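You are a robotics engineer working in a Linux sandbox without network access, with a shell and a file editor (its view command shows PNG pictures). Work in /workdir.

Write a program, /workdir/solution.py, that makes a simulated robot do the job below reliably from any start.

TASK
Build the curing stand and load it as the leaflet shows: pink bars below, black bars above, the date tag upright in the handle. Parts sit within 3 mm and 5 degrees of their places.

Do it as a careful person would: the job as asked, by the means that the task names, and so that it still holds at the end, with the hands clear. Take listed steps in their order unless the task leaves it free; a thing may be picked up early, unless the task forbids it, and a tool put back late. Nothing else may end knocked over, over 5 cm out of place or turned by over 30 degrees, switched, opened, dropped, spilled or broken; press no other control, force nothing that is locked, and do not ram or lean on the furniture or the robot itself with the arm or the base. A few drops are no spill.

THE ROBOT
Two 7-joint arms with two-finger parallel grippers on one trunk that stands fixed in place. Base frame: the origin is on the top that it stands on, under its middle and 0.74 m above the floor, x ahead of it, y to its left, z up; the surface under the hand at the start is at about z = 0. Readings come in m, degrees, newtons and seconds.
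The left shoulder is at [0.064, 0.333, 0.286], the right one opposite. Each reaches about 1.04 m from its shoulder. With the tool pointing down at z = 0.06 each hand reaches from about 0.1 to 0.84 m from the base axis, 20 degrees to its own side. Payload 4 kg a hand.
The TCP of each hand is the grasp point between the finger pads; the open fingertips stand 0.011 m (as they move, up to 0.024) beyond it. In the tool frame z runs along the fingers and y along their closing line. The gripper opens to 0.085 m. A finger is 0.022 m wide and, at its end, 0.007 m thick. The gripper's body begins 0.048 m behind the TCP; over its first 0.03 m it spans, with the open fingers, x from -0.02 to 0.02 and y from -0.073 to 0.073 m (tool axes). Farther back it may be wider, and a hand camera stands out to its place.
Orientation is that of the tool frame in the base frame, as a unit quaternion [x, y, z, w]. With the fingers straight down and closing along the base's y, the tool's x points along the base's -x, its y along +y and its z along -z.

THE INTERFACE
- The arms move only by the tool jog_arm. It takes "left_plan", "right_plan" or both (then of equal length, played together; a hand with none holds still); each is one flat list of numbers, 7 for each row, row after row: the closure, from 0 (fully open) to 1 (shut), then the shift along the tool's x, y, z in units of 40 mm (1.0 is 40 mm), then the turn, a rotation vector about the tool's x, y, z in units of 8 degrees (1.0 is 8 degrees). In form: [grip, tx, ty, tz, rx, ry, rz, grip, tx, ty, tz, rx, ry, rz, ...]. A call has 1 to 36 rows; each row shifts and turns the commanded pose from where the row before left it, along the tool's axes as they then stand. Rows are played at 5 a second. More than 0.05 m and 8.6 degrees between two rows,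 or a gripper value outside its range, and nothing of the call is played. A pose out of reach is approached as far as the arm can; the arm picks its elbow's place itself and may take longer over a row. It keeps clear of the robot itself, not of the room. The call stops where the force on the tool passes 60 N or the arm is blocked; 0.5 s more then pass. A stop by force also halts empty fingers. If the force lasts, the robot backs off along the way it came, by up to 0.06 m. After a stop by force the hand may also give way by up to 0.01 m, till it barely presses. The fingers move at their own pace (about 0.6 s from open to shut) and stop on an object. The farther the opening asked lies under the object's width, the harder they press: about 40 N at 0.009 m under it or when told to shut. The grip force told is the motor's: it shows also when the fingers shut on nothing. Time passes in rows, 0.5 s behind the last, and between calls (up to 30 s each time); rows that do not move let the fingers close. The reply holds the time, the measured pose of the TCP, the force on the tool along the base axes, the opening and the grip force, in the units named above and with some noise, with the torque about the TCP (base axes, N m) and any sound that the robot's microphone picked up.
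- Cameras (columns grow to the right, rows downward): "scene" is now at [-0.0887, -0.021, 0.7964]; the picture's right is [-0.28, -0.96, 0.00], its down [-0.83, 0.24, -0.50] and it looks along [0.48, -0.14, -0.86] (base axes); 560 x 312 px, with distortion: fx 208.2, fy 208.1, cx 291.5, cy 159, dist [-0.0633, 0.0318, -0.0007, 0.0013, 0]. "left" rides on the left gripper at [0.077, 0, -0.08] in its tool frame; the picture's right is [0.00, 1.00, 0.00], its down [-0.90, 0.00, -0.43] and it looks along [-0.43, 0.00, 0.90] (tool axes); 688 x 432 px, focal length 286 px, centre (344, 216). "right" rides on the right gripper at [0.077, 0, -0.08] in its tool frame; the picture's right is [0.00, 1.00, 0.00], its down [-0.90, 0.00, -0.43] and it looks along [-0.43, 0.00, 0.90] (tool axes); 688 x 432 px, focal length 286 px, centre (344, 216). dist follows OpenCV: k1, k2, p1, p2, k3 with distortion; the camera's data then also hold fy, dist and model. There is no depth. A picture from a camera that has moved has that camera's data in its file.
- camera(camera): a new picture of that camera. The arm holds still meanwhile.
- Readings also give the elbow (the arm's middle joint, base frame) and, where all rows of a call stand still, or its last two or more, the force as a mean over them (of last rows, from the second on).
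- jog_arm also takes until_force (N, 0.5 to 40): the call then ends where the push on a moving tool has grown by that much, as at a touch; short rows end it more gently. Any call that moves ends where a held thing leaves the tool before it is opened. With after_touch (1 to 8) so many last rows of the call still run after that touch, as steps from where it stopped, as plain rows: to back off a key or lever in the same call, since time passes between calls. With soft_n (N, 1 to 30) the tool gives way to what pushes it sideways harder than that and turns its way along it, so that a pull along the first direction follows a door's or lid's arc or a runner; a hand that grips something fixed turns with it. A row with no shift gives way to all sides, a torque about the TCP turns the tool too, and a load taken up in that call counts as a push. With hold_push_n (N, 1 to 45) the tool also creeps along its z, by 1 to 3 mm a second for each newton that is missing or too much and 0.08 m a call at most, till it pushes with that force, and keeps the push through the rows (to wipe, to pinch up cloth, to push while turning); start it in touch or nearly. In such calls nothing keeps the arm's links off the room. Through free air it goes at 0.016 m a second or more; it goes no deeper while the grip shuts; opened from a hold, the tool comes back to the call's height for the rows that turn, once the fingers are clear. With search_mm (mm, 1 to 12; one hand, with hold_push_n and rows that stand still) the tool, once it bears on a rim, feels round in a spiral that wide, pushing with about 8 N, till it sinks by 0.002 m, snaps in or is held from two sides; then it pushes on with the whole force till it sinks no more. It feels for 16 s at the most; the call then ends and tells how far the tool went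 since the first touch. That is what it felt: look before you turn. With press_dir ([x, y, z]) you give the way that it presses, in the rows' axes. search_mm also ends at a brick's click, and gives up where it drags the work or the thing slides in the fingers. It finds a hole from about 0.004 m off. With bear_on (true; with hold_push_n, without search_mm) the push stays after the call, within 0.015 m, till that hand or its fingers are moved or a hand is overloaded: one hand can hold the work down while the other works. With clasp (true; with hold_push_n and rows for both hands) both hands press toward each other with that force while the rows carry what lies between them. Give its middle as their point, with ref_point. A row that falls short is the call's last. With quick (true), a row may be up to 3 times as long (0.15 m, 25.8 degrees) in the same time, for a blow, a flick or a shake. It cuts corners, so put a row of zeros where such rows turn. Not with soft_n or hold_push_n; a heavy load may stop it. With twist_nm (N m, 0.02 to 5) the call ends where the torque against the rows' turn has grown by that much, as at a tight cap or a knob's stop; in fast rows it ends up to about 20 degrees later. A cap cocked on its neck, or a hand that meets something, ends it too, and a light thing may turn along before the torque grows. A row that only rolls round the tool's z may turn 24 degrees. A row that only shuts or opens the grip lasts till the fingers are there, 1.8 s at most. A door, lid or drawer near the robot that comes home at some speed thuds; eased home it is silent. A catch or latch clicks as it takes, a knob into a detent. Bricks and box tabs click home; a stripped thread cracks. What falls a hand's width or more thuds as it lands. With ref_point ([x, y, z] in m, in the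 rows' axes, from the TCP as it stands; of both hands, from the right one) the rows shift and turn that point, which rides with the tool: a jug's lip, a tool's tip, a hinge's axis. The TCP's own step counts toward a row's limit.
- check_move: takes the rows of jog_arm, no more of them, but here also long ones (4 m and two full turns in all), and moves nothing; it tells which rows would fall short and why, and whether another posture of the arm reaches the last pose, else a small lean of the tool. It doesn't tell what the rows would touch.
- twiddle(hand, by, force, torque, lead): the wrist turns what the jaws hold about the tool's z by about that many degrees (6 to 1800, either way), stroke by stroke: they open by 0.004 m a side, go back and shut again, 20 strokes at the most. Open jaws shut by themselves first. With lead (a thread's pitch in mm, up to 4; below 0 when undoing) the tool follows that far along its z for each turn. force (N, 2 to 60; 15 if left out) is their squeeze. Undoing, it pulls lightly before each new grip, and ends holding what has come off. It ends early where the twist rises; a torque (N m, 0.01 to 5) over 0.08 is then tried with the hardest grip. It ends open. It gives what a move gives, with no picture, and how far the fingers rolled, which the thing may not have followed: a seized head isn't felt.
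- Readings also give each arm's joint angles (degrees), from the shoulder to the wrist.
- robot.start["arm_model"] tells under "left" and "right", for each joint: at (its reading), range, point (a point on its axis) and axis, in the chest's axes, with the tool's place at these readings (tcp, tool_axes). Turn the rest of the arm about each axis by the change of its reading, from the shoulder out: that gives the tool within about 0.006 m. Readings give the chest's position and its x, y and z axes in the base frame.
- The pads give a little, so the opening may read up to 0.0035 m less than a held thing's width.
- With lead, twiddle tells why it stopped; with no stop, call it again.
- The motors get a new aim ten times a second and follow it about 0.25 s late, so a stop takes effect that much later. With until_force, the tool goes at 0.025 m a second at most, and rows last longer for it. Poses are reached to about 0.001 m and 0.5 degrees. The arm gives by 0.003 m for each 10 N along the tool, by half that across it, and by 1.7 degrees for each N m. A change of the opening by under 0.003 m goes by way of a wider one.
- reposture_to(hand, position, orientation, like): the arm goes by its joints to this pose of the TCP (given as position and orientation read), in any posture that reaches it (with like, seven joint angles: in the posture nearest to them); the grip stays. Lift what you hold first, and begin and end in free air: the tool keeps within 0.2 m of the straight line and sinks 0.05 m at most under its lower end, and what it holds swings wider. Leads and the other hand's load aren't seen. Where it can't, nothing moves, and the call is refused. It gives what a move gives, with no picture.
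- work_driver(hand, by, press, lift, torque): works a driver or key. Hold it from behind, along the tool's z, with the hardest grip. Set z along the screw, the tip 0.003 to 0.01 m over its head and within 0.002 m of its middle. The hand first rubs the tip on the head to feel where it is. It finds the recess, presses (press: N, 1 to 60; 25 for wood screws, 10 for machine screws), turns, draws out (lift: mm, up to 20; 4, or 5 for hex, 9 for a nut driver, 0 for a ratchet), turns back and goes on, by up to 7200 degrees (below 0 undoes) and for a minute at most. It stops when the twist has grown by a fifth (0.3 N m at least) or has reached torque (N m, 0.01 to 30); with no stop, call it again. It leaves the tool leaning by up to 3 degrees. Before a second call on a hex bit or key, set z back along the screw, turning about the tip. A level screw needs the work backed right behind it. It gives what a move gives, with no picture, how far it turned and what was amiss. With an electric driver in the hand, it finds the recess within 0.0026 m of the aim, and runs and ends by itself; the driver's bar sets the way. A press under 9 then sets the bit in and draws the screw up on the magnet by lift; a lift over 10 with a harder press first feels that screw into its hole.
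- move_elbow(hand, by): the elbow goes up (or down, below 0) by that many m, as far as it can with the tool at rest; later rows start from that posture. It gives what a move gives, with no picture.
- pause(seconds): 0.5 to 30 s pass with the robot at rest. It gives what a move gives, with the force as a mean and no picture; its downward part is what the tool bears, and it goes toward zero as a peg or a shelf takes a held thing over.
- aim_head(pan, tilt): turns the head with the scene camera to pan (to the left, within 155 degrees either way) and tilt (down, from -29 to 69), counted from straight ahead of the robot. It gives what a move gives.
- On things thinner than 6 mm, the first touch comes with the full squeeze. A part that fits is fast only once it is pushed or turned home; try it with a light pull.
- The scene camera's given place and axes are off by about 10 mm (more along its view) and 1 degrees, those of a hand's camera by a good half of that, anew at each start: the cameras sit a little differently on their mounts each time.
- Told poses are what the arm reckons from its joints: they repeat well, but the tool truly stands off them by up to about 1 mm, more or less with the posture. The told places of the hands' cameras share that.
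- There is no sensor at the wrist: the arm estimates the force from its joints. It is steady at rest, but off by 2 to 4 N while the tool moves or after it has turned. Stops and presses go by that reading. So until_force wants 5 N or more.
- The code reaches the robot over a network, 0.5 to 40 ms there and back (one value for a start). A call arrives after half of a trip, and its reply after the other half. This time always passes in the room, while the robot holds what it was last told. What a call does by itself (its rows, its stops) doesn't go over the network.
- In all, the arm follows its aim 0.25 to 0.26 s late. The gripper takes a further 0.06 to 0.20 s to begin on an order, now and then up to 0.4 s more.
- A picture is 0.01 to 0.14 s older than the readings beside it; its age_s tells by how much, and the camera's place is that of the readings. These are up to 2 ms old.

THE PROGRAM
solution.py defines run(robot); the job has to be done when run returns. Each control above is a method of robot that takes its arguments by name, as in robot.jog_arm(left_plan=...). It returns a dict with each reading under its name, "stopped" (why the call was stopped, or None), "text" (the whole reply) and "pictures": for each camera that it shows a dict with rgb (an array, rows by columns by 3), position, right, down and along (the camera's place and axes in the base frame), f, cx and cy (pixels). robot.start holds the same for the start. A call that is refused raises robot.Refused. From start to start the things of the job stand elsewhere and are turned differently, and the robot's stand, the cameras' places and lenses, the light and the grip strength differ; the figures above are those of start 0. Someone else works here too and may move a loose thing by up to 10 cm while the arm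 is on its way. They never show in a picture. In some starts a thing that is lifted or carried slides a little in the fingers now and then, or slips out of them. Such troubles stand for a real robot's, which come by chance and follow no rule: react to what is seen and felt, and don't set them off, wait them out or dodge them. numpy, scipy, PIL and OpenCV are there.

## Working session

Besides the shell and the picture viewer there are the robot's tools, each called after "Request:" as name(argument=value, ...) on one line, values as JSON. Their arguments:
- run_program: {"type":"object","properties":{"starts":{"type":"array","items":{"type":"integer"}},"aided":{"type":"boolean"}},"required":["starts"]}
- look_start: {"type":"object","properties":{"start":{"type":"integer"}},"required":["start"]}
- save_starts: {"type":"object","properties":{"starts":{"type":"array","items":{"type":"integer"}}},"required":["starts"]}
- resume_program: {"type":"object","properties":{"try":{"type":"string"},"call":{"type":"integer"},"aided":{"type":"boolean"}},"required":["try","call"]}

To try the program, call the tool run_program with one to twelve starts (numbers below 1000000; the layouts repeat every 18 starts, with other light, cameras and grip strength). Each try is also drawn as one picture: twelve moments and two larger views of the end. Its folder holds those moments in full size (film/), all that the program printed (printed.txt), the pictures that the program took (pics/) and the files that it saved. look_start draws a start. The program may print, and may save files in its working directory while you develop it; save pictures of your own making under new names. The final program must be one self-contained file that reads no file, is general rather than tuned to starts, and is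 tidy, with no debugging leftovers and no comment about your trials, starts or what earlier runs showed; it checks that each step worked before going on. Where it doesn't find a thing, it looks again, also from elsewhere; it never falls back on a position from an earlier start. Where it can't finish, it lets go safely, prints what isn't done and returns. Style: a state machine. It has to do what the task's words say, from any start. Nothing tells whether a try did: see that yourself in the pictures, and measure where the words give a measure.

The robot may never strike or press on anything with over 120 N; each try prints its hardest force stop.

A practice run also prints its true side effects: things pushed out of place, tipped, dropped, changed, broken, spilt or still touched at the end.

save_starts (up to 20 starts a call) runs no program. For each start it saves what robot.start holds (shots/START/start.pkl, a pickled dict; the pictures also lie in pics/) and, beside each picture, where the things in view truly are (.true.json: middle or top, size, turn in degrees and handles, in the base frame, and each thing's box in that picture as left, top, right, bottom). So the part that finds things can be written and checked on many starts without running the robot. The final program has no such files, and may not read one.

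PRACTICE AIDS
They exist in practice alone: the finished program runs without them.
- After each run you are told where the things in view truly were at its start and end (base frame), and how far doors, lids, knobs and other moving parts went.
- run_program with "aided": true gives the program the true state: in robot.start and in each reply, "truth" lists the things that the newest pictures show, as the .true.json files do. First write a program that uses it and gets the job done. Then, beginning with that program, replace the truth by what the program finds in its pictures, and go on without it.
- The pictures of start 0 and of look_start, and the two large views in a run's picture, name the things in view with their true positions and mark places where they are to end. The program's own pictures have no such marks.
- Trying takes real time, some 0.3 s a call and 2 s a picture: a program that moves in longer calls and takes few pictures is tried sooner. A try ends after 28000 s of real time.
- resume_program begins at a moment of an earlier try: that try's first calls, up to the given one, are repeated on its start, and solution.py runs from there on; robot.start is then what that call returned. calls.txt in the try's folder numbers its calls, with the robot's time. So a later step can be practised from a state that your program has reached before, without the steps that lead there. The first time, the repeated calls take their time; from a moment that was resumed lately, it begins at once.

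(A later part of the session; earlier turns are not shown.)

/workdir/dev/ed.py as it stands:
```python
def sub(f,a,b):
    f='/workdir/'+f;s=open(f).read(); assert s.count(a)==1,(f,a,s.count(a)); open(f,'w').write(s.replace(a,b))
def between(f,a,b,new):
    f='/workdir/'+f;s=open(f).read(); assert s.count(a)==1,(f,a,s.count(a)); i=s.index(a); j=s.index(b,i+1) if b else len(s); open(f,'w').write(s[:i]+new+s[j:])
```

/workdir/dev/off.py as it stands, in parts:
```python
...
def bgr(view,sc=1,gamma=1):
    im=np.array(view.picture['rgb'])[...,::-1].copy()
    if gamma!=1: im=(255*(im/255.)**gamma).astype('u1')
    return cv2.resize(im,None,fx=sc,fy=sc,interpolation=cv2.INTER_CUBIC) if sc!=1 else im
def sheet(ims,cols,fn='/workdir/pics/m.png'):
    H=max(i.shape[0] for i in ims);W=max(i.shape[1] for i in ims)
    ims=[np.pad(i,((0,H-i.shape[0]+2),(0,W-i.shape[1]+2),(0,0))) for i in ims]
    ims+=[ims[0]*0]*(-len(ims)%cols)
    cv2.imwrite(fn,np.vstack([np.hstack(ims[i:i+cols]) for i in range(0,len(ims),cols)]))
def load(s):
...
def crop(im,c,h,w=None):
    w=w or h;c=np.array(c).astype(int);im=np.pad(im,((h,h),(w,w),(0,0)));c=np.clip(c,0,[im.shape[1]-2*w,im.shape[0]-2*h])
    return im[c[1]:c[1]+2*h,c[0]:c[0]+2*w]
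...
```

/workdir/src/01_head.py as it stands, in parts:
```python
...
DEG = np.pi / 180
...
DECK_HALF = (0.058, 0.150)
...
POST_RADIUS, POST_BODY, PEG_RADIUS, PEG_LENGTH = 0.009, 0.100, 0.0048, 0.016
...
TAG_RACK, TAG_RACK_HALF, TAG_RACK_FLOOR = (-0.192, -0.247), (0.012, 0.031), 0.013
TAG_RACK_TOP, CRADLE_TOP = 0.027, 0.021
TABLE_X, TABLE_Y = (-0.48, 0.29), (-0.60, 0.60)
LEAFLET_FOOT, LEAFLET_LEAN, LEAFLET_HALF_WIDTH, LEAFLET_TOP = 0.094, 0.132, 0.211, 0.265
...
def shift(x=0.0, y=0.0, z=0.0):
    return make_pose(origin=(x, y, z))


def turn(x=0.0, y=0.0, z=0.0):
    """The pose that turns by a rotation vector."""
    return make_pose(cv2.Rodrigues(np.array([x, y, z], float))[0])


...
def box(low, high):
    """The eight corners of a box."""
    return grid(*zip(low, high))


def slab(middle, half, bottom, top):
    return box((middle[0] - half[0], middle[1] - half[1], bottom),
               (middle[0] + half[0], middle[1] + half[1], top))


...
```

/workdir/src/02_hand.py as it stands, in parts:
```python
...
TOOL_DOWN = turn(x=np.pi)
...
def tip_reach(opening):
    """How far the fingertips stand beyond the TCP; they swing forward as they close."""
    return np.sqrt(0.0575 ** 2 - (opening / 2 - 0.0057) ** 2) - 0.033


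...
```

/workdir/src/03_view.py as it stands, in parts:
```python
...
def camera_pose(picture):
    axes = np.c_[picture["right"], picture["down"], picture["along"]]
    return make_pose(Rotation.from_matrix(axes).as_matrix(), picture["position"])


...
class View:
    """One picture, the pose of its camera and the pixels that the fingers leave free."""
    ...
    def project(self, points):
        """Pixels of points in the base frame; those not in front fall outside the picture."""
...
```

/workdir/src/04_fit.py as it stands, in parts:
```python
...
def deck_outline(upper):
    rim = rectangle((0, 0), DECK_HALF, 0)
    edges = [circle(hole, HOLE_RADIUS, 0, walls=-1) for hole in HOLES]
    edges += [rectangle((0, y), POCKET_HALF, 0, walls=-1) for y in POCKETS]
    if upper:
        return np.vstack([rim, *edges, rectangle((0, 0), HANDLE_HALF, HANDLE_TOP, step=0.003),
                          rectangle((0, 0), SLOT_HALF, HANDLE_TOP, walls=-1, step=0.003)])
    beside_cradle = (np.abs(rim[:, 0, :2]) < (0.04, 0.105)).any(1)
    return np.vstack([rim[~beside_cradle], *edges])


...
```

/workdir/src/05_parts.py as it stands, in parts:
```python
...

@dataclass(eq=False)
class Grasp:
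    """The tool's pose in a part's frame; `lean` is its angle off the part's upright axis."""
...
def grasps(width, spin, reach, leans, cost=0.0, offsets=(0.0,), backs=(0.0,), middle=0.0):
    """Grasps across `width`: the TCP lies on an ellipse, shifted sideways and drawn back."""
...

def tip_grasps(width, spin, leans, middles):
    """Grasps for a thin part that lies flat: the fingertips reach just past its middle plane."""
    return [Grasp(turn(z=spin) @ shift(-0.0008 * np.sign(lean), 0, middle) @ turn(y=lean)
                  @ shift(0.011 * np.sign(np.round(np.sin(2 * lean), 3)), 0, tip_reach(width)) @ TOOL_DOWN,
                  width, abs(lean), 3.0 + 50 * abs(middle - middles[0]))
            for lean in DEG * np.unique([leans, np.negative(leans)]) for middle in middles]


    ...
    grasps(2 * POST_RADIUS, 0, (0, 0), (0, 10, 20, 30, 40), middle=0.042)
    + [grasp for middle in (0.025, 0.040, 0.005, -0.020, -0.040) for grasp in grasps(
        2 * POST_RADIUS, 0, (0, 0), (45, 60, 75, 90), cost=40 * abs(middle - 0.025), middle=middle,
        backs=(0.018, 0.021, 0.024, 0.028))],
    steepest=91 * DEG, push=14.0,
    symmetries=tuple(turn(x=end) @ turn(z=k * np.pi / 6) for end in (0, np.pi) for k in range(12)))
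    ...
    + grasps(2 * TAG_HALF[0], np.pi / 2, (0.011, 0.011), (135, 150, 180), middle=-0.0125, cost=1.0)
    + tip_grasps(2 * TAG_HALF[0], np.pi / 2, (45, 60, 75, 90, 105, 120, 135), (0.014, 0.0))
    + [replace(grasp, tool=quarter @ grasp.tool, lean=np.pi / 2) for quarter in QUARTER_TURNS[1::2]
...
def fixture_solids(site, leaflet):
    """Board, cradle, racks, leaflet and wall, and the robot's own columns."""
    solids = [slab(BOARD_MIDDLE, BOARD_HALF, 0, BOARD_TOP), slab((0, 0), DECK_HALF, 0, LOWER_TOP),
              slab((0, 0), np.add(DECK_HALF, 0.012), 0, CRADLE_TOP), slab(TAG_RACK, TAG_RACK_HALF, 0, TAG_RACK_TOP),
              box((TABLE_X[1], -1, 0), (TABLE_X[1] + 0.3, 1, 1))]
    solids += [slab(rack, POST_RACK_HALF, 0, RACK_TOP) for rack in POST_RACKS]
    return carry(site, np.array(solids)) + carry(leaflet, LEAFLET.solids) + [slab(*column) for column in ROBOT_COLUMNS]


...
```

```bash
cd /workdir && dev/build.sh && cat dev/h_drop.py dev/log.py dev/b2.sh dev/off.py dev/dbg.py dev/mkresume.sh dev/resume.py
```

```text
# ---- dev: let go of parts on the way
import json
_R = [None]; _DROPS = Counter(); _TRUTH = [None]
_ODDS = {'pink bar': (0.5, 1), 'post': (0.6, 1), 'upper deck': (0.6, 1), 'black bar': (0.6, 1), 'date tag': (1.0, 2)}
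_carry = Job.carry
def _dropping(self):
    if _R[0] is None: _R[0] = np.random.default_rng(int(1e6 * abs(self.world.site[0, 3])) % 100000)
    rng = _R[0]; odds, most = _ODDS[self.part.shape.name]
    _DROPS[self.part] += 1
    seat = self.move.seat
    if _DROPS[self.part] <= most and rng.random() < odds:
        legs = self.way(shift(z=seat.depth + 0.025) @ seat.pose @ inv(self.held))
        if legs:
            rows = [list(r) for r in self.arm.rows(legs)]
            k = int(rng.integers(2, max(len(rows) - 3, 3))); rows = rows[:k + 3]
            self.arm.closure = float(np.clip(1 - (self.move.grasp.width + 0.012) / FULL_OPENING, 0, 1))
            for r in rows[k:]: r[0] = self.arm.closure
            self.arm.jog(rows + self.arm.still(2))
            L('  !! DROP', self.part.shape.name, 'at', np.round(1000 * self.arm.tool()[:3, 3]), '#%d' % _N[0])
            self.mind_grip()
    return _carry(self)
Job.carry = _dropping
_print = print
def print(*a, **k):
    if 'file' in k or 'slipped out' not in str(a): _print(*a, **k)


# ---- dev logging
import pickle, time, traceback, os
np.set_printoptions(precision=2, suppress=True, linewidth=200)
_LOG = open('log.txt', 'w'); _N = [0, 0]; _JOB = [None]
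def L(*a):
    print(*a, file=_LOG, flush=True)
def _mm(step): return np.r_[1000 * step[:3], step[3:] / DEG]
class _Robot:
    def __init__(s, r): s._r = r; s.start = r.start; s.Refused = r.Refused
    def __getattr__(s, n):
        f = getattr(s._r, n)
        def g(**k):
            r = f(**k); _N[0] += 1
            sd = 'left' if 'left_plan' in k or k.get('hand') == 'left' else 'right'
            if n == 'camera' and r.get('truth'): pickle.dump(r['truth'], open('t%03d.pkl' % _N[0], 'wb'))
            if n != 'camera':
                o = {a: b for a, b in k.items() if not a.endswith('plan') and a not in ('position', 'orientation', 'like', 'hand')}
                L('   #%d %.0fs %s %s rows=%d %s p=%s F=%s w=%.1f g=%.0f J=%s%s' % (_N[0], r['t'], n, sd[0], len(k.get(sd + '_plan', [])) // 7, o or '', 1000 * np.array(r[sd + '_position']), np.round(r[sd + '_wrist_force']), 1000 * r[sd + '_grip_width'], r[sd + '_grip_force'], np.round(r[sd + '_joint angles']).astype(int), ' STOP ' + str(r['stopped'])[:100] if r['stopped'] else ''))
                known = ('stopped in', 'right joints allow', 'left joints allow', 't:', 'left_', 'right_', 'chest', 'head ', 'pictures')
                extra = [l for l in r['text'].splitlines() if not l.startswith(known)]
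                if extra: L('      text', extra)
            return r
        return g
def _snap(job):
    w = job.world
    if w is None: return None
    return dict(site=w.site, lower=w.lower.pose, parts=[(p.pose, p.lost, w.seats.index(p.seat) if p.seat else None) for p in w.parts],
                part=w.parts.index(job.part) if job.part in w.parts else None, held=job.held, mounts=[a.mount for a in job.arms],
                aims=[a.aim for a in job.arms], closures=[a.closure for a in job.arms], arm=job.arms.index(job.arm) if job.arm else None)
_look = Arm.look
def _lk(self):
    v = _look(self); _N[1] += 1
    pic = {k: x for k, x in v.picture.items() if k != 'rgb'}
    pickle.dump((self.side, pic, v.pose, v.tool, v.opening, _snap(_JOB[0])), open('v%03d.pkl' % _N[0], 'wb'))
    v.num = _N[0]; L('   #%d look' % _N[0], self.side)
    return v
Arm.look = _lk
_fit = fit
def fit(shape, guess, spread, views, solids=(), axes=np.eye(3), **k):
    f = _fit(shape, guess, spread, views, solids, axes, **k)
    if len(views) == 1 and not k.get('scales'):
        st = step_between(guess, f.pose); st = np.r_[st[:3] @ axes, st[3:] @ axes]
        L('      fit' + ('0' if k else ''), shape.name, 's=%.2f n=%d' % (f.support, f.count), 'd', _mm(st), 'sig', _mm(f.sigma), 'at', 1000 * f.pose[:3, 3])
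    return f
def _wrap(name):
    f = getattr(Job, name)
    def g(self):
        t0 = time.process_time(); L('%s (#%d)' % (name.upper(), _N[0]))
        pickle.dump(_snap(self), open('s%03d.pkl' % _N[0], 'wb')) if name == 'choose' else None
        try: r = f(self)
        except Exception as e:
            L('  !!', repr(e)); raise
        if name in ('choose', 'make_room') and r is State.APPROACH:
            m = self.move; L('  ->', self.part.shape.name, self.world.parts.index(self.part), m.arm.side, 'cost %.1f lean %.0f width %.0f depth %.0f' % (m.cost, m.grasp.lean / DEG, 1000 * m.grasp.width, 1000 * m.seat.depth), 'from', 1000 * m.start[:3, 3], 'to', 1000 * m.seat.pose[:3, 3], 'cpu %.1f' % (time.process_time() - t0))
        if name in ('survey', 'search', 'inspect', 'examine'):
            L('  lost', [p.shape.name for p in self.world.lost()], 'cpu %.1f' % (time.process_time() - t0))
        if name == 'check' and self.move.seat.depth: L('  seat', bool(self.part.seat), 'lost', self.part.lost)
        if name == 'inspect' and self.world.parts[1].seat: L('  lost/tag top %.1f' % (1000 * (inv(self.world.seats[-1].pose) @ self.world.parts[1].pose @ shift(z=TAG_HALF[2]))[1, 3]))
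        if name == 'insert' and r is not State.RELEASE: L('  left MISS')
        if name == 'inspect': L('  lost/audit', ' '.join('%s%s%.1f/%.1f' % (p.shape.name[:2], '' if p.seat else '!', *np.divide(min(q.miss(p.pose) for q in self.world.seats if q.shape is p.shape), (0.001, DEG))) for p in self.world.uncovered(self.world.known()) if p.seat or norm((p.pose - self.world.site)[:2, 3]) < 0.16))
        if name == 'check' and self.world.lost(): L('  lost', [p.shape.name for p in self.world.lost()])
        return r
    setattr(Job, name, g)
for _s in State:
    if _s is not State.DONE: _wrap(_s.name.lower())
def run(robot):
    _JOB[0] = job = Job(_Robot(robot))
    try: job.run()
    except Exception:
        L(traceback.format_exc()); raise
_jog = Arm.jog
def _jg(self, rows, **o):
    before = self.aim
    r = _jog(self, rows, **o)
    if r is None and o: L('      err', _mm(step_between(self.aim, self.tool())))
    return r
Arm.jog = _jg
_holds = Seat.holds
def _hd(self, pose, **k):
    j = _JOB[0]
    if j and j.held is not None and j.move and self is j.move.seat:
        L('  left', _mm(step_between(self.pose, pose)), 'tool dz %.1f' % (1000 * (j.arm.tool()[2, 3] - j.goal[2, 3])))
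    return _holds(self, pose, **k)
Seat.holds = _hd
_mh = Job.measure_held
def _mhl(self, view):
    before = self.held; r = _mh(self, view); st = step_between(before, self.held)
    if norm(st[:3]) > 0.003 or norm(st[3:]) > 3 * DEG or not r: L('  !! held', self.part.shape.name, r, '#%d' % _N[0], np.round(_mm(st), 1))
    return r
Job.measure_held = _mhl
_sus = World.suspect
def _susl(self, shape, views):
    p = _sus(self, shape, views); L('  !! suspect', shape.name, '#%d' % _N[0], None if p is None else np.round(1000 * p[:3, 3])); return p
World.suspect = _susl
_rec = World.recognise
def _recl(self, shape, found):
    if _JOB[0].surveyed: L('  !! found', shape.name, '%.2f' % found.support, np.round(1000 * found.pose[:3, 3]), 'up', np.round(found.pose[2, :3], 2))
    _rec(self, shape, found)
World.recognise = _recl
#!/bin/bash
/workdir/dev/brief.sh "$@" | sed 's/ | suspect [a-z ]* #[0-9]* None//g; s/ | suspect [a-z ]* #[0-9]* \[[^]]*\] | found/ | F/g; s/Setback(.the fingers did not get hold of the/NOHOLD/; s/ cost [0-9.]* lean/ L/; s/ width / w/; s/ depth 0//; s/\(\[[-0-9. ]*\)\]/\1]/; s/\([0-9][0-9]\)\.[0-9]*/\1/g; s/ up \[/ u[/g' | cut -c1-230 | grep -v '^$'
import glob,pickle,json,time,sys
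exec(''.join(open(f).read() for f in sorted(glob.glob('/workdir/src/*.py'))))
np.set_printoptions(precision=2,suppress=True,linewidth=200)
LOGS={int(f.split('start')[1].split('/')[0]):f for f in glob.glob('/workdir/runs/00[67]_start*/log.pkl')}
def truth(s): return json.load(open(f'/workdir/shots/{s%18}/pics/000_scene.true.json'))['things']
def mkview(side,r,p,mount=CAMERA_MOUNT):
    tool=make_pose((camera_pose(p)@inv(CAMERA_MOUNT))[:3,:3],r[side+'_position'])
    return View(p,tool@mount,tool,r[side+'_grip_width'])
def draw(im,view,shape,pose,solids=(),col=(0,255,255),sc=1):
    px,n,_=trace(shape,pose,np.eye(3),view,solids)
    for q in px: cv2.circle(im,tuple(np.round(((q+0.5)*sc-0.5)*8).astype(int)),6,col,-1,cv2.LINE_AA,3)
def bgr(view,sc=1,gamma=1):
    im=np.array(view.picture['rgb'])[...,::-1].copy()
    if gamma!=1: im=(255*(im/255.)**gamma).astype('u1')
    return cv2.resize(im,None,fx=sc,fy=sc,interpolation=cv2.INTER_CUBIC) if sc!=1 else im
def sheet(ims,cols,fn='/workdir/pics/m.png'):
    H=max(i.shape[0] for i in ims);W=max(i.shape[1] for i in ims)
    ims=[np.pad(i,((0,H-i.shape[0]+2),(0,W-i.shape[1]+2),(0,0))) for i in ims]
    ims+=[ims[0]*0]*(-len(ims)%cols)
    cv2.imwrite(fn,np.vstack([np.hstack(ims[i:i+cols]) for i in range(0,len(ims),cols)]))
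def load(s):
    site,L=pickle.load(open(LOGS[s],'rb'))
    V=[];fr=[]
    for side in ('left','right'):
        E=sorted([e for e in L if e[0]==side],key=lambda e:e[1])
        vs=[mkview(side,r,p) for sd,t,r,p in E]
        mount,frame=calibrate(vs,site);fr.append(frame)
        for (sd,t,r,p) in E:
            v=mkview(side,r,p,mount);v.tag=sd[0]+t;V.append(v)
    return fr,V
def wire(im,view,c,col=(0,255,255),sc=1):
    q=(view.project(c)+0.5)*sc-0.5
    for i in range(8):
        for k in (1,2,4):
            if not i&k: cv2.line(im,tuple(np.round(q[i]*8).astype(int)),tuple(np.round(q[i|k]*8).astype(int)),col,1,cv2.LINE_AA,3)
from types import SimpleNamespace as NS
def fake_arms(s=0):
    st=pickle.load(open(f'/workdir/shots/{s%18}/start.pkl','rb'))
    return [Arm(NS(start=st),sd,dict(st)) for sd in ('left','right')]
from PIL import Image
def run_views(d):
    """number -> (png, pkl) of a logged run"""
    d='/workdir/runs/'+d
    vs=sorted(glob.glob(d+'/v*.pkl'),key=lambda f:int(f.split('/v')[-1][:-4]))
    ps=sorted([f for f in glob.glob(d+'/pics/*.png') if 'scene' not in f and not f.split('/')[-1].startswith('000')],key=lambda f:int(f.split('/')[-1].split('_')[0]))
    ps=ps[-len(vs):] if len(ps)>len(vs) else ps
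    assert len(vs)==len(ps),(len(vs),len(ps))
    return {int(v.split('/v')[-1][:-4]):(p,v) for v,p in zip(vs,ps)}
def mkworld(s):
    w=World(s['site']);w.lower.pose=s['lower']
    for p,(pose,lost,seat) in zip(w.parts,s['parts']): p.pose,p.lost,p.seat=pose,lost,None if seat is None else w.seats[seat]
    return w
def lv(d,n):
    p,v=run_views(d)[n];side,pic,pose,tool,op,s=pickle.load(open(v,'rb'))
    pic['rgb']=np.array(Image.open(p).convert('RGB'))
    view=View(pic,pose,tool,op);view.side=side
    return view,s
def crop(im,c,h,w=None):
    w=w or h;c=np.array(c).astype(int);im=np.pad(im,((h,h),(w,w),(0,0)));c=np.clip(c,0,[im.shape[1]-2*w,im.shape[0]-2*h])
    return im[c[1]:c[1]+2*h,c[0]:c[0]+2*w]
def fake_job(s,start=0):
    st=pickle.load(open(f'/workdir/shots/{start%18}/start.pkl','rb'))
    j=Job(NS(start=st,Refused=KeyError));j.world=mkworld(s)
    for a,m,aim,c in zip(j.arms,s['mounts'],s['aims'],s['closures']):
        a.mount,a.aim,a.closure=m,aim,c;a.picture=dict(f=286.,cx=344.,cy=216.,rgb=np.zeros((432,688,3),'u1'))
    j.arm=j.arms[s['arm']];return j
def state(d,n): return pickle.load(open('/workdir/runs/'+d+'/s%03d.pkl'%n,'rb'))
from off import *
def why(j,part):
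    w=j.world;pl=Planner(w,j.arms,part,Counter())
    pk=pl.picks(part.pose);print(part.shape.name,np.round(1000*part.pose[:3,3]),'picks',[(m.arm.side[0],round(m.grasp.lean/DEG),round(m.grasp.width*1000),round(float(m.cost),1)) for m in pk][:14])
    seats=pl.variants(w.next_seats())
    for nm,ss in (('seats',seats),('upright',pl.stations(True)[0]),('lying',pl.stations(False)[0])):
        dl=pl.deliveries(pk,ss);print('  ',nm,len(ss),'deliveries',len(dl),'passable',sum(map(pl.passable,dl[:20])))
    return pl
if __name__=='__main__':
  for d,n,k in (('024_start4',891,1),('024_start15',403,None)):
    j=fake_job(state(d,n),int(d.split('start')[1]));w=j.world
    part=w.parts[k] if k else [p for p in w.parts if p.shape is POST and not p.seat][0]
    pl=why(j,part);pose=part.pose
    if part.shape is POST:
        level = unit(np.cross(UP, pose[:3, 2]));pose = make_pose(np.c_[np.cross(level, pose[:3, 2]), level, pose[:3, 2]], pose[:3, 3])
    arm=j.arms[0];rel=pl.reliefs[arm]
    for g in part.shape.grasps:
        for S in part.shape.symmetries:
            T=pose@S@g.tool
            if T[2,2]<-0.6 and abs(T[2,1])<0.1:
                P=hand_in_place(T[None],tight_opening(g))[0];c=P[:,2]-rel.height(P,0.002);i=c.argmin()
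                F=place(T,skin(finger_solids(g.width)[0],0.02))
                print('    lean %d slack %.0f clear %.1f at tool'%(g.lean/DEG,arm.slack(T)/DEG,1000*c[i]),np.round(1000*hand_points(tight_opening(g))[i]),'h %.0f'%(1000*rel.height(P[i],0.002)),'tips %.1f'%(1000*(F[:,2]-rel.height(F)).min()))
#!/bin/bash
# usage: mkresume.sh RUN CALL [hook]; builds a solution that restores the state saved at a CHOOSE
cd /workdir
cat > dev/resume.py <<EOT

def run(robot):
    _JOB[0] = job = Job(_Robot(robot))
    s = pickle.load(open('/workdir/runs/$1/s%03d.pkl' % $2, 'rb')); _N[0] = $2
    w = job.world = World(s['site']); w.lower.pose = s['lower']
    for p, (pose, lost, seat) in zip(w.parts, s['parts']): p.pose, p.lost, p.seat = pose, lost, None if seat is None else w.seats[seat]
    for a, m, aim, c in zip(job.arms, s['mounts'], s['aims'], s['closures']):
        a.mount, a.aim, a.closure = m, aim, c
        a.picture = dict(f=286., cx=344., cy=216., rgb=np.zeros((432, 688, 3), 'u1'))
    job.arm = job.arms[s['arm']]; job.surveyed = True
    try: (globals().get('scenario') or (lambda j: j.run(State.CHOOSE)))(job)
    except Exception:
        L(traceback.format_exc()); raise
EOT
dev/build.sh log resume $3

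def run(robot):
    _JOB[0] = job = Job(_Robot(robot))
    s = pickle.load(open('/workdir/runs/020_start5/s%03d.pkl' % 409, 'rb')); _N[0] = 409
    w = job.world = World(s['site']); w.lower.pose = s['lower']
    for p, (pose, lost, seat) in zip(w.parts, s['parts']): p.pose, p.lost, p.seat = pose, lost, None if seat is None else w.seats[seat]
    for a, m, aim, c in zip(job.arms, s['mounts'], s['aims'], s['closures']):
        a.mount, a.aim, a.closure = m, aim, c
        a.picture = dict(f=286., cx=344., cy=216., rgb=np.zeros((432, 688, 3), 'u1'))
    job.arm = job.arms[s['arm']]; job.surveyed = True
    try: (globals().get('scenario') or (lambda j: j.run(State.CHOOSE)))(job)
    except Exception:
        L(traceback.format_exc()); raise
```

Request:
run_program(starts=[36])

```text
start 36: the program ran to its end; ended at 1210 s after 530 calls; force stops 0; side effects: none; picture: runs/026_start36/film.png
truly, at the start (base frame, m): upper deck middle [0.232, -0.13, 0.035], turned -90.0 degrees; post middle [0.272, 0.085, 0.077], turned -90.0 degrees; post middle [0.272, 0.15, 0.077], turned -90.0 degrees; post middle [0.272, -0.345, 0.077], turned -90.0 degrees; post middle [0.272, -0.41, 0.077], turned -90.0 degrees; rose soap middle [0.356, 0.377, 0.042], turned -85.0 degrees; rose soap middle [0.111, -0.183, 0.042], turned 64.0 degrees; rose soap middle [0.334, 0.206, 0.051], turned 42.0 degrees; rose soap middle [0.505, -0.599, 0.014], turned 40.0 degrees; charcoal soap middle [0.193, -0.504, 0.051], turned -36.0 degrees; charcoal soap middle [0.424, 0.219, 0.051], turned 164.0 degrees; charcoal soap middle [0.348, -0.338, 0.051], turned -130.0 degrees; charcoal soap middle [0.226, 0.227, 0.051], turned -5.0 degrees; date tag middle [0.2, -0.377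, 0.036], turned -90.0 degrees; leaflet middle [0.582, -0.13, 0.133], turned -90.0 degrees; lower deck middle [0.392, -0.13, 0.021], turned -90.0 degrees
truly, at the end (base frame, m): upper deck middle [0.232, -0.13, 0.035], turned -90.0 degrees; post middle [0.435, 0.005, 0.083], turned -150.0 degrees; post middle [0.349, 0.005, 0.083], turned -150.0 degrees; post middle [0.435, -0.265, 0.083], turned -30.0 degrees; post middle [0.455, -0.288, 0.018], turned 148.0 degrees; rose soap middle [0.392, -0.085, 0.069], turned -180.0 degrees; rose soap middle [0.393, -0.175, 0.069], turned -180.0 degrees; rose soap middle [0.392, -0.035, 0.069], turned 180.0 degrees; rose soap middle [0.393, -0.224, 0.069], turned 0.0 degrees; charcoal soap middle [0.193, -0.504, 0.051], turned -36.0 degrees; charcoal soap middle [0.424, 0.219, 0.051], turned 164.0 degrees; charcoal soap middle [0.348, -0.338, 0.051], turned -130.0 degrees; charcoal soap middle [0.226, 0.227, 0.051], turned -5.0 degrees; date tag middle [0.2, -0.377, 0.036], turned -90.0 degrees; slat middle [0.097, -0.915, 0.009], turned -92.0 degrees; washcloth middle [0.256, -1.004, 0.02], its own corners [[0.264, -1.007, 0.003], [0.31, -1.108, 0.003], [0.157, -0.981, 0.003], [0.3, -0.862, 0.004]], 32% lying open
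carry: the left arm was stopped: stopped in row 10 (left hand): the held thing left the tool; the commanded pose is now the measured one
check: the pink bar is not where it was put
carry: the right arm was stopped: stopped in row 8 (right hand): the held thing left the tool; the commanded pose is now the measured one
carry: the right arm was stopped: stopped in row 15 (right hand): the held thing left the tool; the commanded pose is now the measured one
grasp: the fingers did not get hold of the post
grasp: the fingers did not get hold of the post
grasp: the fingers did not get hold of the post
a post is nowhere to be seen
not in place: 1 x post, 1 x upper deck, 4 x black bar, 1 x date tag
```

View /workdir/runs/026_start36/film.png

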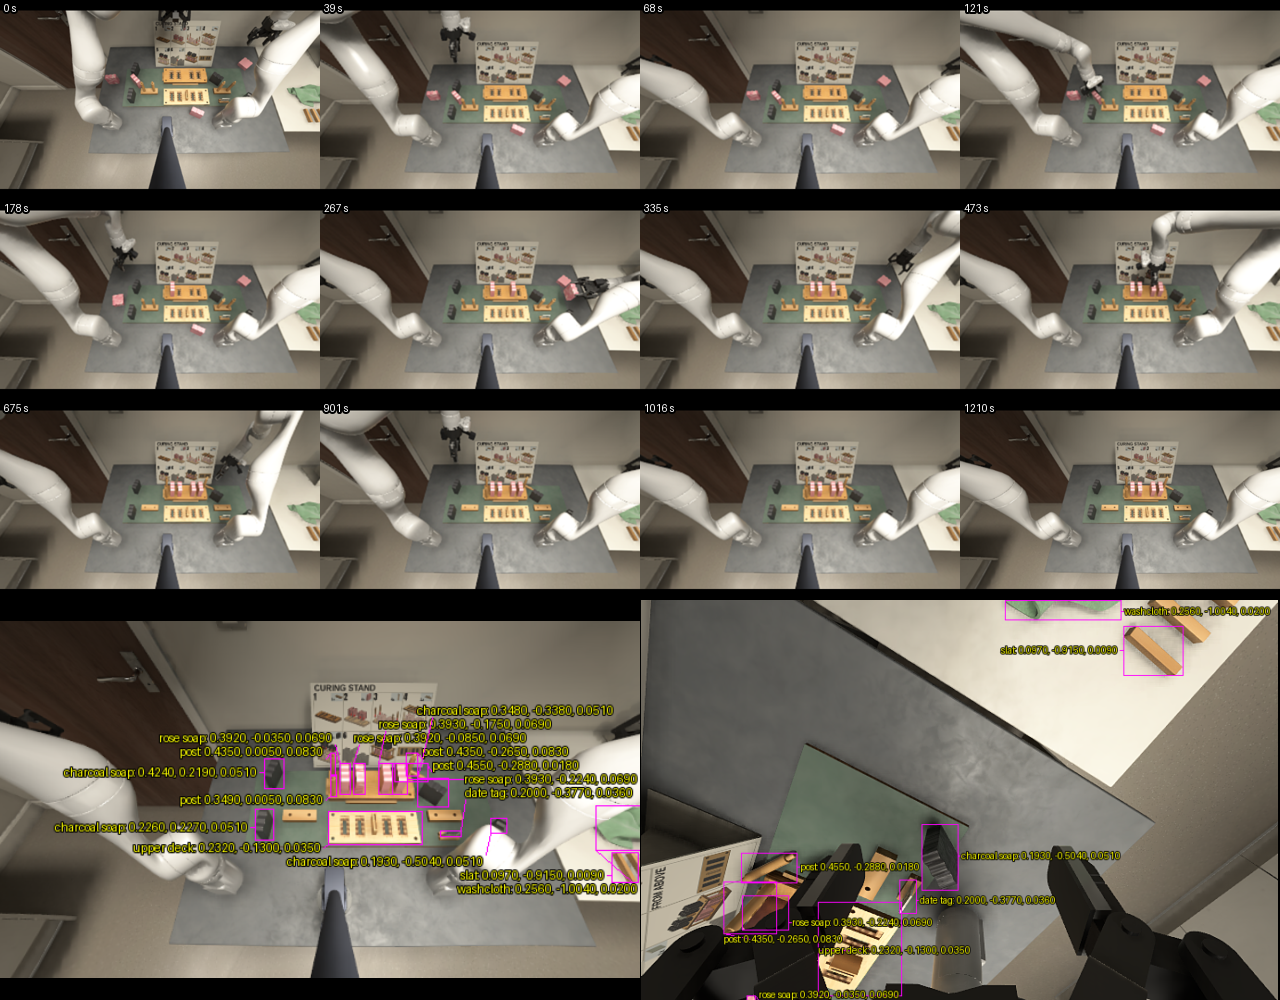

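```bash
cd /workdir && ls runs/026_start36 runs/026_start36/film && ls runs/026_start36/pics | wc -l && sed -n 1,3p runs/026_start36/calls.txt && grep -n "" runs/026_start36/calls.txt | sed -n '270,345p' | cut -c1-150
```

```text
runs/026_start36:
calls.txt
film
film.png
pics
printed.txt
solution.py

runs/026_start36/film:
00_0s.png
01_39s.png
02_68s.png
03_121s.png
04_178s.png
05_267s.png
06_335s.png
07_473s.png
08_675s.png
09_901s.png
10_1016s.png
11_1210s.png
336
1 5.7 s jog_arm
2 8.0 s jog_arm
3 16.5 s reposture_to
270:270 508.6 s jog_arm
271:271 509.6 s jog_arm
272:272 510.8 s jog_arm
273:273 513.5 s jog_arm
274:274 513.5 s camera
275:275 515.2 s jog_arm
276:276 517.2 s jog_arm
277:277 519.1 s jog_arm
278:278 521.1 s jog_arm
279:279 521.1 s camera
280:280 527.4 s jog_arm
281:281 527.4 s camera
282:282 529.3 s jog_arm
283:283 530.8 s jog_arm
284:284 531.9 s jog_arm
285:285 535.0 s jog_arm
286:286 536.5 s jog_arm
287:287 536.5 s camera
288:288 538.3 s jog_arm
289:289 541.6 s jog_arm
290:290 541.6 s camera
291:291 544.0 s jog_arm
292:292 544.0 s camera
293:293 545.2 s jog_arm
294:294 546.3 s jog_arm
295:295 547.5 s jog_arm
296:296 550.1 s jog_arm
297:297 550.2 s camera
298:298 551.9 s jog_arm
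299:299 553.9 s jog_arm
300:300 555.9 s jog_arm
301:301 557.6 s jog_arm
302:302 557.6 s camera
303:303 563.9 s jog_arm
304:304 564.7 s move_elbow
305:305 564.8 s camera
306:306 566.6 s jog_arm
307:307 567.4 s move_elbow
308:308 568.9 s jog_arm
309:309 570.0 s jog_arm
310:310 573.1 s jog_arm
311:311 574.6 s jog_arm
312:312 574.6 s camera
313:313 576.4 s jog_arm
314:314 579.9 s jog_arm
315:315 580.8 s jog_arm
316:316 581.9 s jog_arm
317:317 583.8 s jog_arm
318:318 589.2 s jog_arm
319:319 590.5 s move_elbow
320:320 590.5 s camera
321:321 594.5 s jog_arm
322:322 594.5 s camera
323:323 598.5 s jog_arm
324:324 598.5 s camera
325:325 610.0 s jog_arm
326:326 611.2 s move_elbow
327:327 611.2 s camera
328:328 615.2 s jog_arm
329:329 615.2 s camera
330:330 619.2 s jog_arm
331:331 619.2 s camera
332:332 626.0 s jog_arm
333:333 626.0 s camera
334:334 627.9 s jog_arm
335:335 629.6 s jog_arm
336:336 630.7 s jog_arm
337:337 633.8 s jog_arm
338:338 635.3 s jog_arm
339:339 635.3 s camera
340:340 637.1 s jog_arm
341:341 640.4 s jog_arm
342:342 640.4 s camera
343:343 642.9 s jog_arm
344:344 642.9 s camera
345:345 644.1 s jog_arm
```

```bash
cd /workdir && grep -c camera runs/026_start36/calls.txt; ls runs/026_start36/pics/*.png | wc -l; awk '$4=="camera"{n++; printf "%s:%d ", $1, n}' runs/026_start36/calls.txt | cut -c500-; echo; ls runs/026_start36/pics | grep png | tr '\n' ' ' | cut -c1100-1500; cat runs/026_start36/pics/100_*.json | head -c 600
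```

```text
165
168
74:78 279:79 281:80 287:81 290:82 292:83 297:84 302:85 305:86 312:87 320:88 322:89 324:90 327:91 329:92 331:93 333:94 339:95 342:96 344:97 349:98 354:99 356:100 362:101 367:102 369:103 371:104 373:105 375:106 377:107 381:108 391:109 393:110 395:111 397:112 399:113 401:114 404:115 415:116 417:117 419:118 421:119 423:120 425:121 427:122 429:123 431:124 434:125 439:126 441:127 443:128 445:129 449:130 451:131 454:132 457:133 459:134 461:135 463:136 466:137 468:138 470:139 472:140 475:141 477:142 479:143 481:144 483:145 485:146 489:147 491:148 493:149 495:150 498:151 500:152 502:153 504:154 507:155 509:156 511:157 513:158 515:159 517:160 519:161 522:162 524:163 526:164 528:165 

right.png 317_right.png 320_right.png 326_right.png 329_right.png 331_right.png 336_right.png 342_right.png 345_right.png 352_right.png 361_right.png 363_right.png 365_right.png 368_right.png 370_right.png 372_right.png 375_right.png 381_right.png 384_right.png 386_right.png 391_right.png 396_right.png 399_right.png 405_right.png 410_right.png 412_right.png 414_right.png 417_right.png 419_right.png
{"position": [0.4166, 0.1707, 0.33], "right": [-0.8966, 0.4427, -0.0023], "down": [0.399, 0.8104, 0.429], "along": [0.1919, 0.3837, -0.9033], "f": 285.9, "cx": 344.0, "cy": 216.0, "age_s": 0.045}
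```

```bash
cd /workdir/dev && cat > t_x.py <<'EOF'
from off import *
import os
d='/workdir/runs/026_start36'
cams=[int(l.split()[0]) for l in open(d+'/calls.txt') if l.split()[3]=='camera']
ps=sorted([f for f in glob.glob(d+'/pics/*.png') if not os.path.basename(f).startswith('000')],key=lambda f:int(os.path.basename(f).split('_')[0]))
M=dict(zip(cams,ps))
ims=[]
for n in (371,377,381,391,401,404,415,434,439):
    p=M[n];j=json.load(open(p[:-4]+'.json'));j['rgb']=np.array(Image.open(p).convert('RGB'))
    v=View(j,camera_pose(j));im=bgr(v,1)
    c=v.project(np.array([0.455,-0.288,0.018]))
    im=cv2.resize(crop(im,c,105,140),None,fx=1.5,fy=1.5);cv2.putText(im,str(n),(5,20),0,0.7,(0,255,255),2);ims.append(im)
sheet(ims,3)
EOF
python3 t_x.py
```

```text
(no output)
```

View /workdir/pics/m.png

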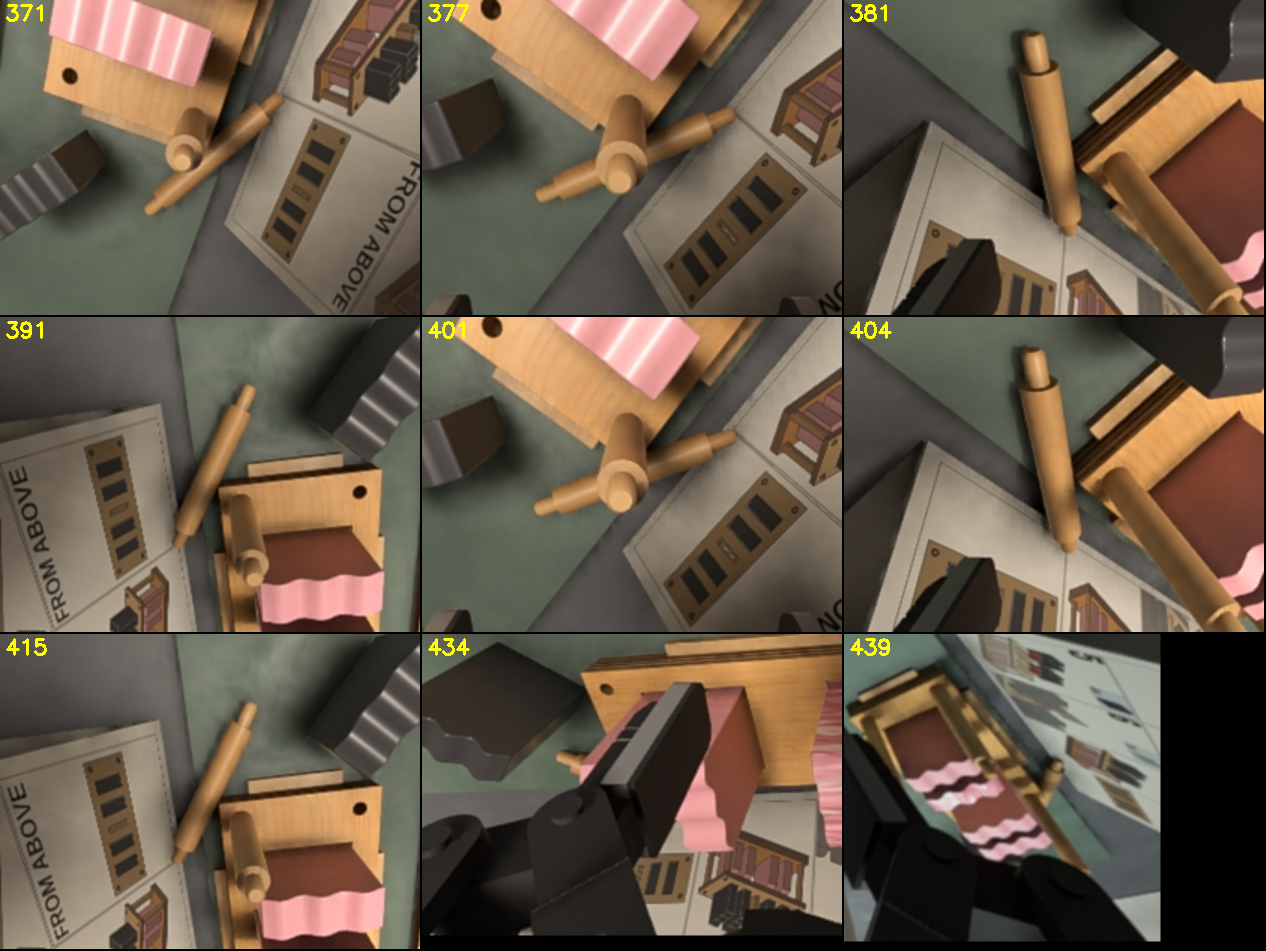

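```bash
cd /workdir && grep -n -B12 "did not get hold of the date tag" runs/025_start2/log.txt | grep -E "rows=3|until_force|fit|err|!!" | cut -c1-175 | head -42; grep -E "^  -> date" runs/025_start2/log.txt | cut -c1-150
```

```text
1871-      fit date tag s=0.64 n=148 d [-0.46  0.98  0.57  0.03 -0.01 -0.15] sig [0.38 0.71 0.77 1.04 0.92 0.73] at [410.02 430.17  12.76]
1874-   #799 1558s jog_arm l rows=3  p=[400.9 449.1 135.8] F=[ 4. -0.  0.] w=72.5 g=0 J=[-58  37  -7 114 -42  61 -32]
1876-   #801 1561s jog_arm l rows=3 {'until_force': 12} p=[401.5 449.6  34.3] F=[-1.  0.  0.] w=72.5 g=0 J=[-58  51  -8 114 -47  50 -21]
1877-      err [-0.3  -0.4   0.08  0.05  0.33 -0.08]
1878-   #802 1562s jog_arm l rows=3  p=[402.7 450.8  36.3] F=[2. 2. 4.] w=41.3 g=5 J=[-58  51  -8 114 -47  50 -21]
1879-   #803 1564s jog_arm l rows=3  p=[402.7 451.2  36.4] F=[ 1. -0. -1.] w=72.5 g=0 J=[-58  51  -8 114 -46  50 -22]
1880:  !! Setback('the fingers did not get hold of the date tag')
1937-      fit date tag s=0.75 n=148 d [-0.5   1.37  0.29  0.57  0.34 -0.03] sig [0.37 0.71 0.75 0.65 0.8  0.74] at [408.44 429.26  12.49]
1940-   #839 1652s jog_arm l rows=3  p=[398.8 447.8 136.6] F=[ 1. -0.  0.] w=72.5 g=0 J=[-62  36 -13 115 -39  58 -37]
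1942-   #841 1655s jog_arm l rows=3 {'until_force': 12} p=[399.1 448.   34.5] F=[-1.  1.  0.] w=72.5 g=0 J=[-62  51 -14 116 -43  45 -25]
1943-      err [-1.08 -0.3   0.93 -0.28  0.06 -0.55]
1944-   #842 1657s jog_arm l rows=3  p=[398.4 447.8  36.9] F=[-1.  2. -1.] w=36.5 g=0 J=[-62  50 -14 116 -43  45 -25] STOP stopped in row 3 (left hand): the held thing left th
1945-   #843 1658s jog_arm l rows=3  p=[398.4 447.8  36.9] F=[-2.  1. -2.] w=72.5 g=0 J=[-62  50 -14 116 -43  45 -25]
1946:  !! Setback('the fingers did not get hold of the date tag')
2001-      fit date tag s=0.74 n=148 d [ 0.    1.46  0.65  0.31  0.2  -0.04] sig [0.37 0.78 0.8  0.66 0.82 0.79] at [411.13 429.59  12.39]
2004-   #878 1750s jog_arm l rows=3  p=[403.4 449.2 137.2] F=[ 0.  1. -1.] w=72.5 g=0 J=[-64  37 -18 113 -36  57 -39]
2006-   #880 1753s jog_arm l rows=3 {'until_force': 12} p=[402.7 448.8  34.8] F=[-0. -0.  0.] w=72.5 g=0 J=[-64  52 -18 114 -38  44 -30]
2007-      err [ 1.61  0.38  1.11  0.14 -0.04 -0.55]
2008-   #881 1754s jog_arm l rows=3  p=[402.8 450.   36.7] F=[ 1.  1. -0.] w=39.3 g=0 J=[-64  51 -18 114 -38  44 -30] STOP stopped in row 3 (left hand): the held thing left th
2009-   #882 1756s jog_arm l rows=3  p=[402.8 450.   36.7] F=[ 0.  1. -1.] w=72.5 g=0 J=[-64  51 -18 114 -38  44 -30]
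2010:  !! Setback('the fingers did not get hold of the date tag')
2200-   #987 2018s jog_arm l rows=34  p=[290.5 -37.7 137. ] F=[-0.  1. -2.] w=84.8 g=0 J=[ 70  32 -12 109  47  54  51]
2202-      fit date tag s=0.62 n=148 d [-1.26  0.05  0.21 -0.26  0.36  0.24] sig [0.5  0.24 0.84 0.96 0.77 0.65] at [278.49 -40.58  12.28]
2205-   #990 2021s jog_arm l rows=3  p=[289.5 -37.8 137.3] F=[ 1. -0. -2.] w=72.0 g=0 J=[ 70  32 -12 109  46  54  52]
2207-   #992 2024s jog_arm l rows=3 {'until_force': 12} p=[291.2 -38.1  35.9] F=[ 2.  0. -1.] w=72.0 g=0 J=[ 74  44  -7 112  57  43  37]
2208-      err [-1.63 -0.51 -0.56  0.43  0.17 -0.87]
2209-   #993 2026s jog_arm l rows=3  p=[291.  -39.3  37.7] F=[ 0. -0.  3.] w=39.3 g=0 J=[ 74  44  -7 112  57  43  37]
2210-   #994 2028s jog_arm l rows=3  p=[290.9 -39.   37.7] F=[ 1.  1. -2.] w=72.0 g=0 J=[ 74  44  -7 112  56  43  37]
2211:  !! Setback('the fingers did not get hold of the date tag')
2241-   #1009 2073s jog_arm l rows=34  p=[297.5 -33.  135.8] F=[ 0. -0. -1.] w=84.8 g=0 J=[ 49  31 -24 105  33  52  71]
2243-      fit date tag s=0.68 n=148 d [-1.25 -0.1   0.93  0.05 -0.51  0.23] sig [0.41 0.24 0.94 1.04 0.95 0.69] at [277.71 -38.86  13.18]
2246-   #1012 2076s jog_arm l rows=3  p=[296.1 -32.9 135.7] F=[ 0.  1. -0.] w=72.0 g=0 J=[ 50  31 -24 105  34  52  70]
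2248-   #1014 2079s jog_arm l rows=3 {'until_force': 12} p=[296.9 -33.6  35.2] F=[ 1.  0. -0.] w=72.0 g=0 J=[ 55  42 -17 110  43  38  59]
2249-      err [-0.92  1.33 -1.93 -0.26 -0.2   0.03]
2250-   #1015 2080s jog_arm l rows=3  p=[296.9 -34.5  37. ] F=[-0. -1. -2.] w=38.7 g=0 J=[ 55  42 -17 110  43  39  60] STOP stopped in row 1 (left hand): the held thing left t
2251-   #1016 2082s jog_arm l rows=3  p=[296.9 -34.5  36.9] F=[ 0. -2. -2.] w=72.0 g=0 J=[ 55  42 -17 110  43  39  60]
2252:  !! Setback('the fingers did not get hold of the date tag')
2282-      fit date tag s=0.72 n=148 d [ 0.09 -0.12  0.33 -0.05  0.01 -0.04] sig [0.38 0.38 1.1  1.1  1.07 0.77] at [277.2  -34.89  12.48]
2285-   #1035 2130s jog_arm l rows=3  p=[290.9 -30.5 137.7] F=[ 0. -1. -1.] w=72.0 g=0 J=[ 42  30 -20 103  11  50  95]
2287-   #1037 2133s jog_arm l rows=3 {'until_force': 12} p=[291.2 -30.2  32.8] F=[1. 1. 2.] w=72.0 g=0 J=[ 46  41 -14 108  15  34  91]
2288-      err [-0.12 -0.07  1.78  0.04 -0.31 -0.36]
2289-   #1038 2135s jog_arm l rows=3  p=[291.9 -31.3  35.5] F=[-1.  1.  5.] w=39.3 g=1 J=[ 46  40 -14 108  15  34  91]
  -> date tag 1 left cost 0.2 lean 0 width 50 depth 12 from [ 249.92 -176.73   35.21] to [442.9   70.52 196.32] cpu 0.2
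  -> date tag 1 left cost 7.8 lean 135 width 50 depth 0 from [322.3   67.5   11.99] to [421.41 450.99  11.  ] cpu 3.3
  -> date tag 1 left cost 8.1 lean 135 width 50 depth 0 from [322.11  67.45  12.13] to [421.41 450.99  11.  ] cpu 3.3
  -> date tag 1 left cost 3.8 lean 45 width 50 depth 14 from [410.47 429.18  12.2 ] to [ 249.85 -176.11   35.9 ] cpu 0.4
  -> date tag 1 left cost 5.3 lean 45 width 50 depth 14 from [408.93 427.89  12.21] to [ 249.85 -176.11   35.9 ] cpu 0.3
  -> date tag 1 left cost 6.8 lean 45 width 50 depth 14 from [411.12 428.13  11.74] to [ 249.85 -176.11   35.9 ] cpu 0.4
  -> date tag 1 left cost 8.3 lean 45 width 50 depth 14 from [409.75 426.51  12.07] to [ 249.85 -176.11   35.9 ] cpu 0.4
  -> date tag 1 left cost 0.4 lean 0 width 50 depth 12 from [ 250.09 -175.49   35.89] to [442.84  69.96 196.7 ] cpu 0.2
  -> date tag 1 left cost 8.6 lean 120 width 50 depth 0 from [279.75 -40.63  12.08] to [481.57 371.11  11.  ] cpu 3.6
  -> date tag 1 left cost 8.6 lean 105 width 50 depth 0 from [278.96 -38.76  12.25] to [481.57 371.11  11.  ] cpu 3.1
  -> date tag 1 left cost 11.5 lean 90 width 50 depth 0 from [277.1  -34.77  12.15] to [481.57 371.11  11.  ] cpu 2.5
  -> date tag 1 left cost 9.3 lean 120 width 50 depth 0 from [277.21 -34.78  12.35] to [481.57 371.11  11.  ] cpu 4.1
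  -> date tag 1 left cost 11.7 lean 105 width 50 depth 0 from [275.97 -30.26  12.18] to [481.57 371.11  11.  ] cpu 3.0
  -> date tag 1 right cost 8.3 lean 120 width 50 depth 0 from [270.47  71.43  12.21] to [ 462.76 -228.93   11.  ] cpu 4.1
  -> date tag 1 left cost 11.7 lean 75 width 50 depth 0 from [268.93  75.68  11.97] to [481.57 371.11  11.  ] cpu 4.5
  -> date tag 1 right cost 8.6 lean 105 width 50 depth 0 from [267.72  77.71  11.92] to [ 462.76 -228.93   11.  ] cpu 4.1
  -> date tag 1 left cost 5.1 lean 45 width 50 depth 14 from [ 462.73 -229.2    10.99] to [ 249.85 -176.11   35.9 ] cpu 1.0
  -> date tag 1 left cost 0.6 lean 15 width 50 depth 12 from [ 250.42 -176.19   36.09] to [442.85  70.02 196.78] cpu 0.2
```

```bash
cd /workdir && cat dev/ed.py && cp -r src src_bak_026 && cd dev && cat > e8.py <<'EOF'
from ed import *
# cradle
sub('src/01_head.py','TAG_RACK_TOP, CRADLE_TOP = 0.027, 0.021\n','TAG_RACK_TOP = 0.027\nCRADLE_HALVES, CRADLE_TOP = ((0.040, 0.162), (0.070, 0.105)), 0.021\n')
sub('src/05_parts.py','''              slab((0, 0), np.add(DECK_HALF, 0.012), 0, CRADLE_TOP), slab(TAG_RACK, TAG_RACK_HALF, 0, TAG_RACK_TOP),
              box((TABLE_X[1], -1, 0), (TABLE_X[1] + 0.3, 1, 1))]
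''','''              slab(TAG_RACK, TAG_RACK_HALF, 0, TAG_RACK_TOP), box((TABLE_X[1], -1, 0), (TABLE_X[1] + 0.3, 1, 1))]
    solids += [slab((0, 0), half, 0, CRADLE_TOP) for half in CRADLE_HALVES]
''')
sub('src/04_fit.py','(np.abs(rim[:, 0, :2]) < (0.04, 0.105)).any(1)','(np.abs(rim[:, 0, :2]) < np.min(CRADLE_HALVES, 0)).any(1)')
# grasps by the fingertips
between('src/05_parts.py','def tip_grasps(','@dataclass(eq=False)\nclass Shape:','''def tip_grasps(width, spin, leans, middles, depths, cost):
    """Grasps for a thin part that lies on the ground: the fingertips reach `depths` past its middle."""
    return [Grasp(turn(z=spin) @ shift(-depth * np.sign(lean), 0, middle) @ turn(y=lean)
                  @ shift(0.011 * np.sign(np.round(np.sin(2 * lean), 3)), 0, tip_reach(width)) @ TOOL_DOWN,
                  width, abs(lean), cost + 45 * abs(middle - middles[0]) + 500 * abs(depth - depths[0]))
            for lean in DEG * np.unique([leans, np.negative(leans)]) for middle in middles for depth in depths]


''')
sub('src/05_parts.py','''    + [grasp for middle in (0.025, 0.040, 0.005, -0.020, -0.040) for grasp in grasps(
        2 * POST_RADIUS, 0, (0, 0), (45, 60, 75, 90), cost=40 * abs(middle - 0.025), middle=middle,
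        backs=(0.018, 0.021, 0.024, 0.028))],
''','''    + tip_grasps(2 * POST_RADIUS, 0, (45, 60, 75, 90), (0.025, 0.040, 0.005, -0.020, -0.040), (0.007, 0.0045), 2.3),
''')
sub('src/05_parts.py','(45, 60, 75, 90, 105, 120, 135), (0.014, 0.0))','(45, 60, 75, 90, 105, 120, 135), (0.014, 0.0), (0.0008,), 3.0)')
EOF
python3 e8.py; grep -n "def between" -A8 ed.py | head -0
```

```text
def sub(f,a,b):
    f='/workdir/'+f;s=open(f).read(); assert s.count(a)==1,(f,a,s.count(a)); open(f,'w').write(s.replace(a,b))
def between(f,a,b,new):
    f='/workdir/'+f;s=open(f).read(); assert s.count(a)==1,(f,a,s.count(a)); i=s.index(a); j=s.index(b,i+1) if b else len(s); open(f,'w').write(s[:i]+new+s[j:])
```

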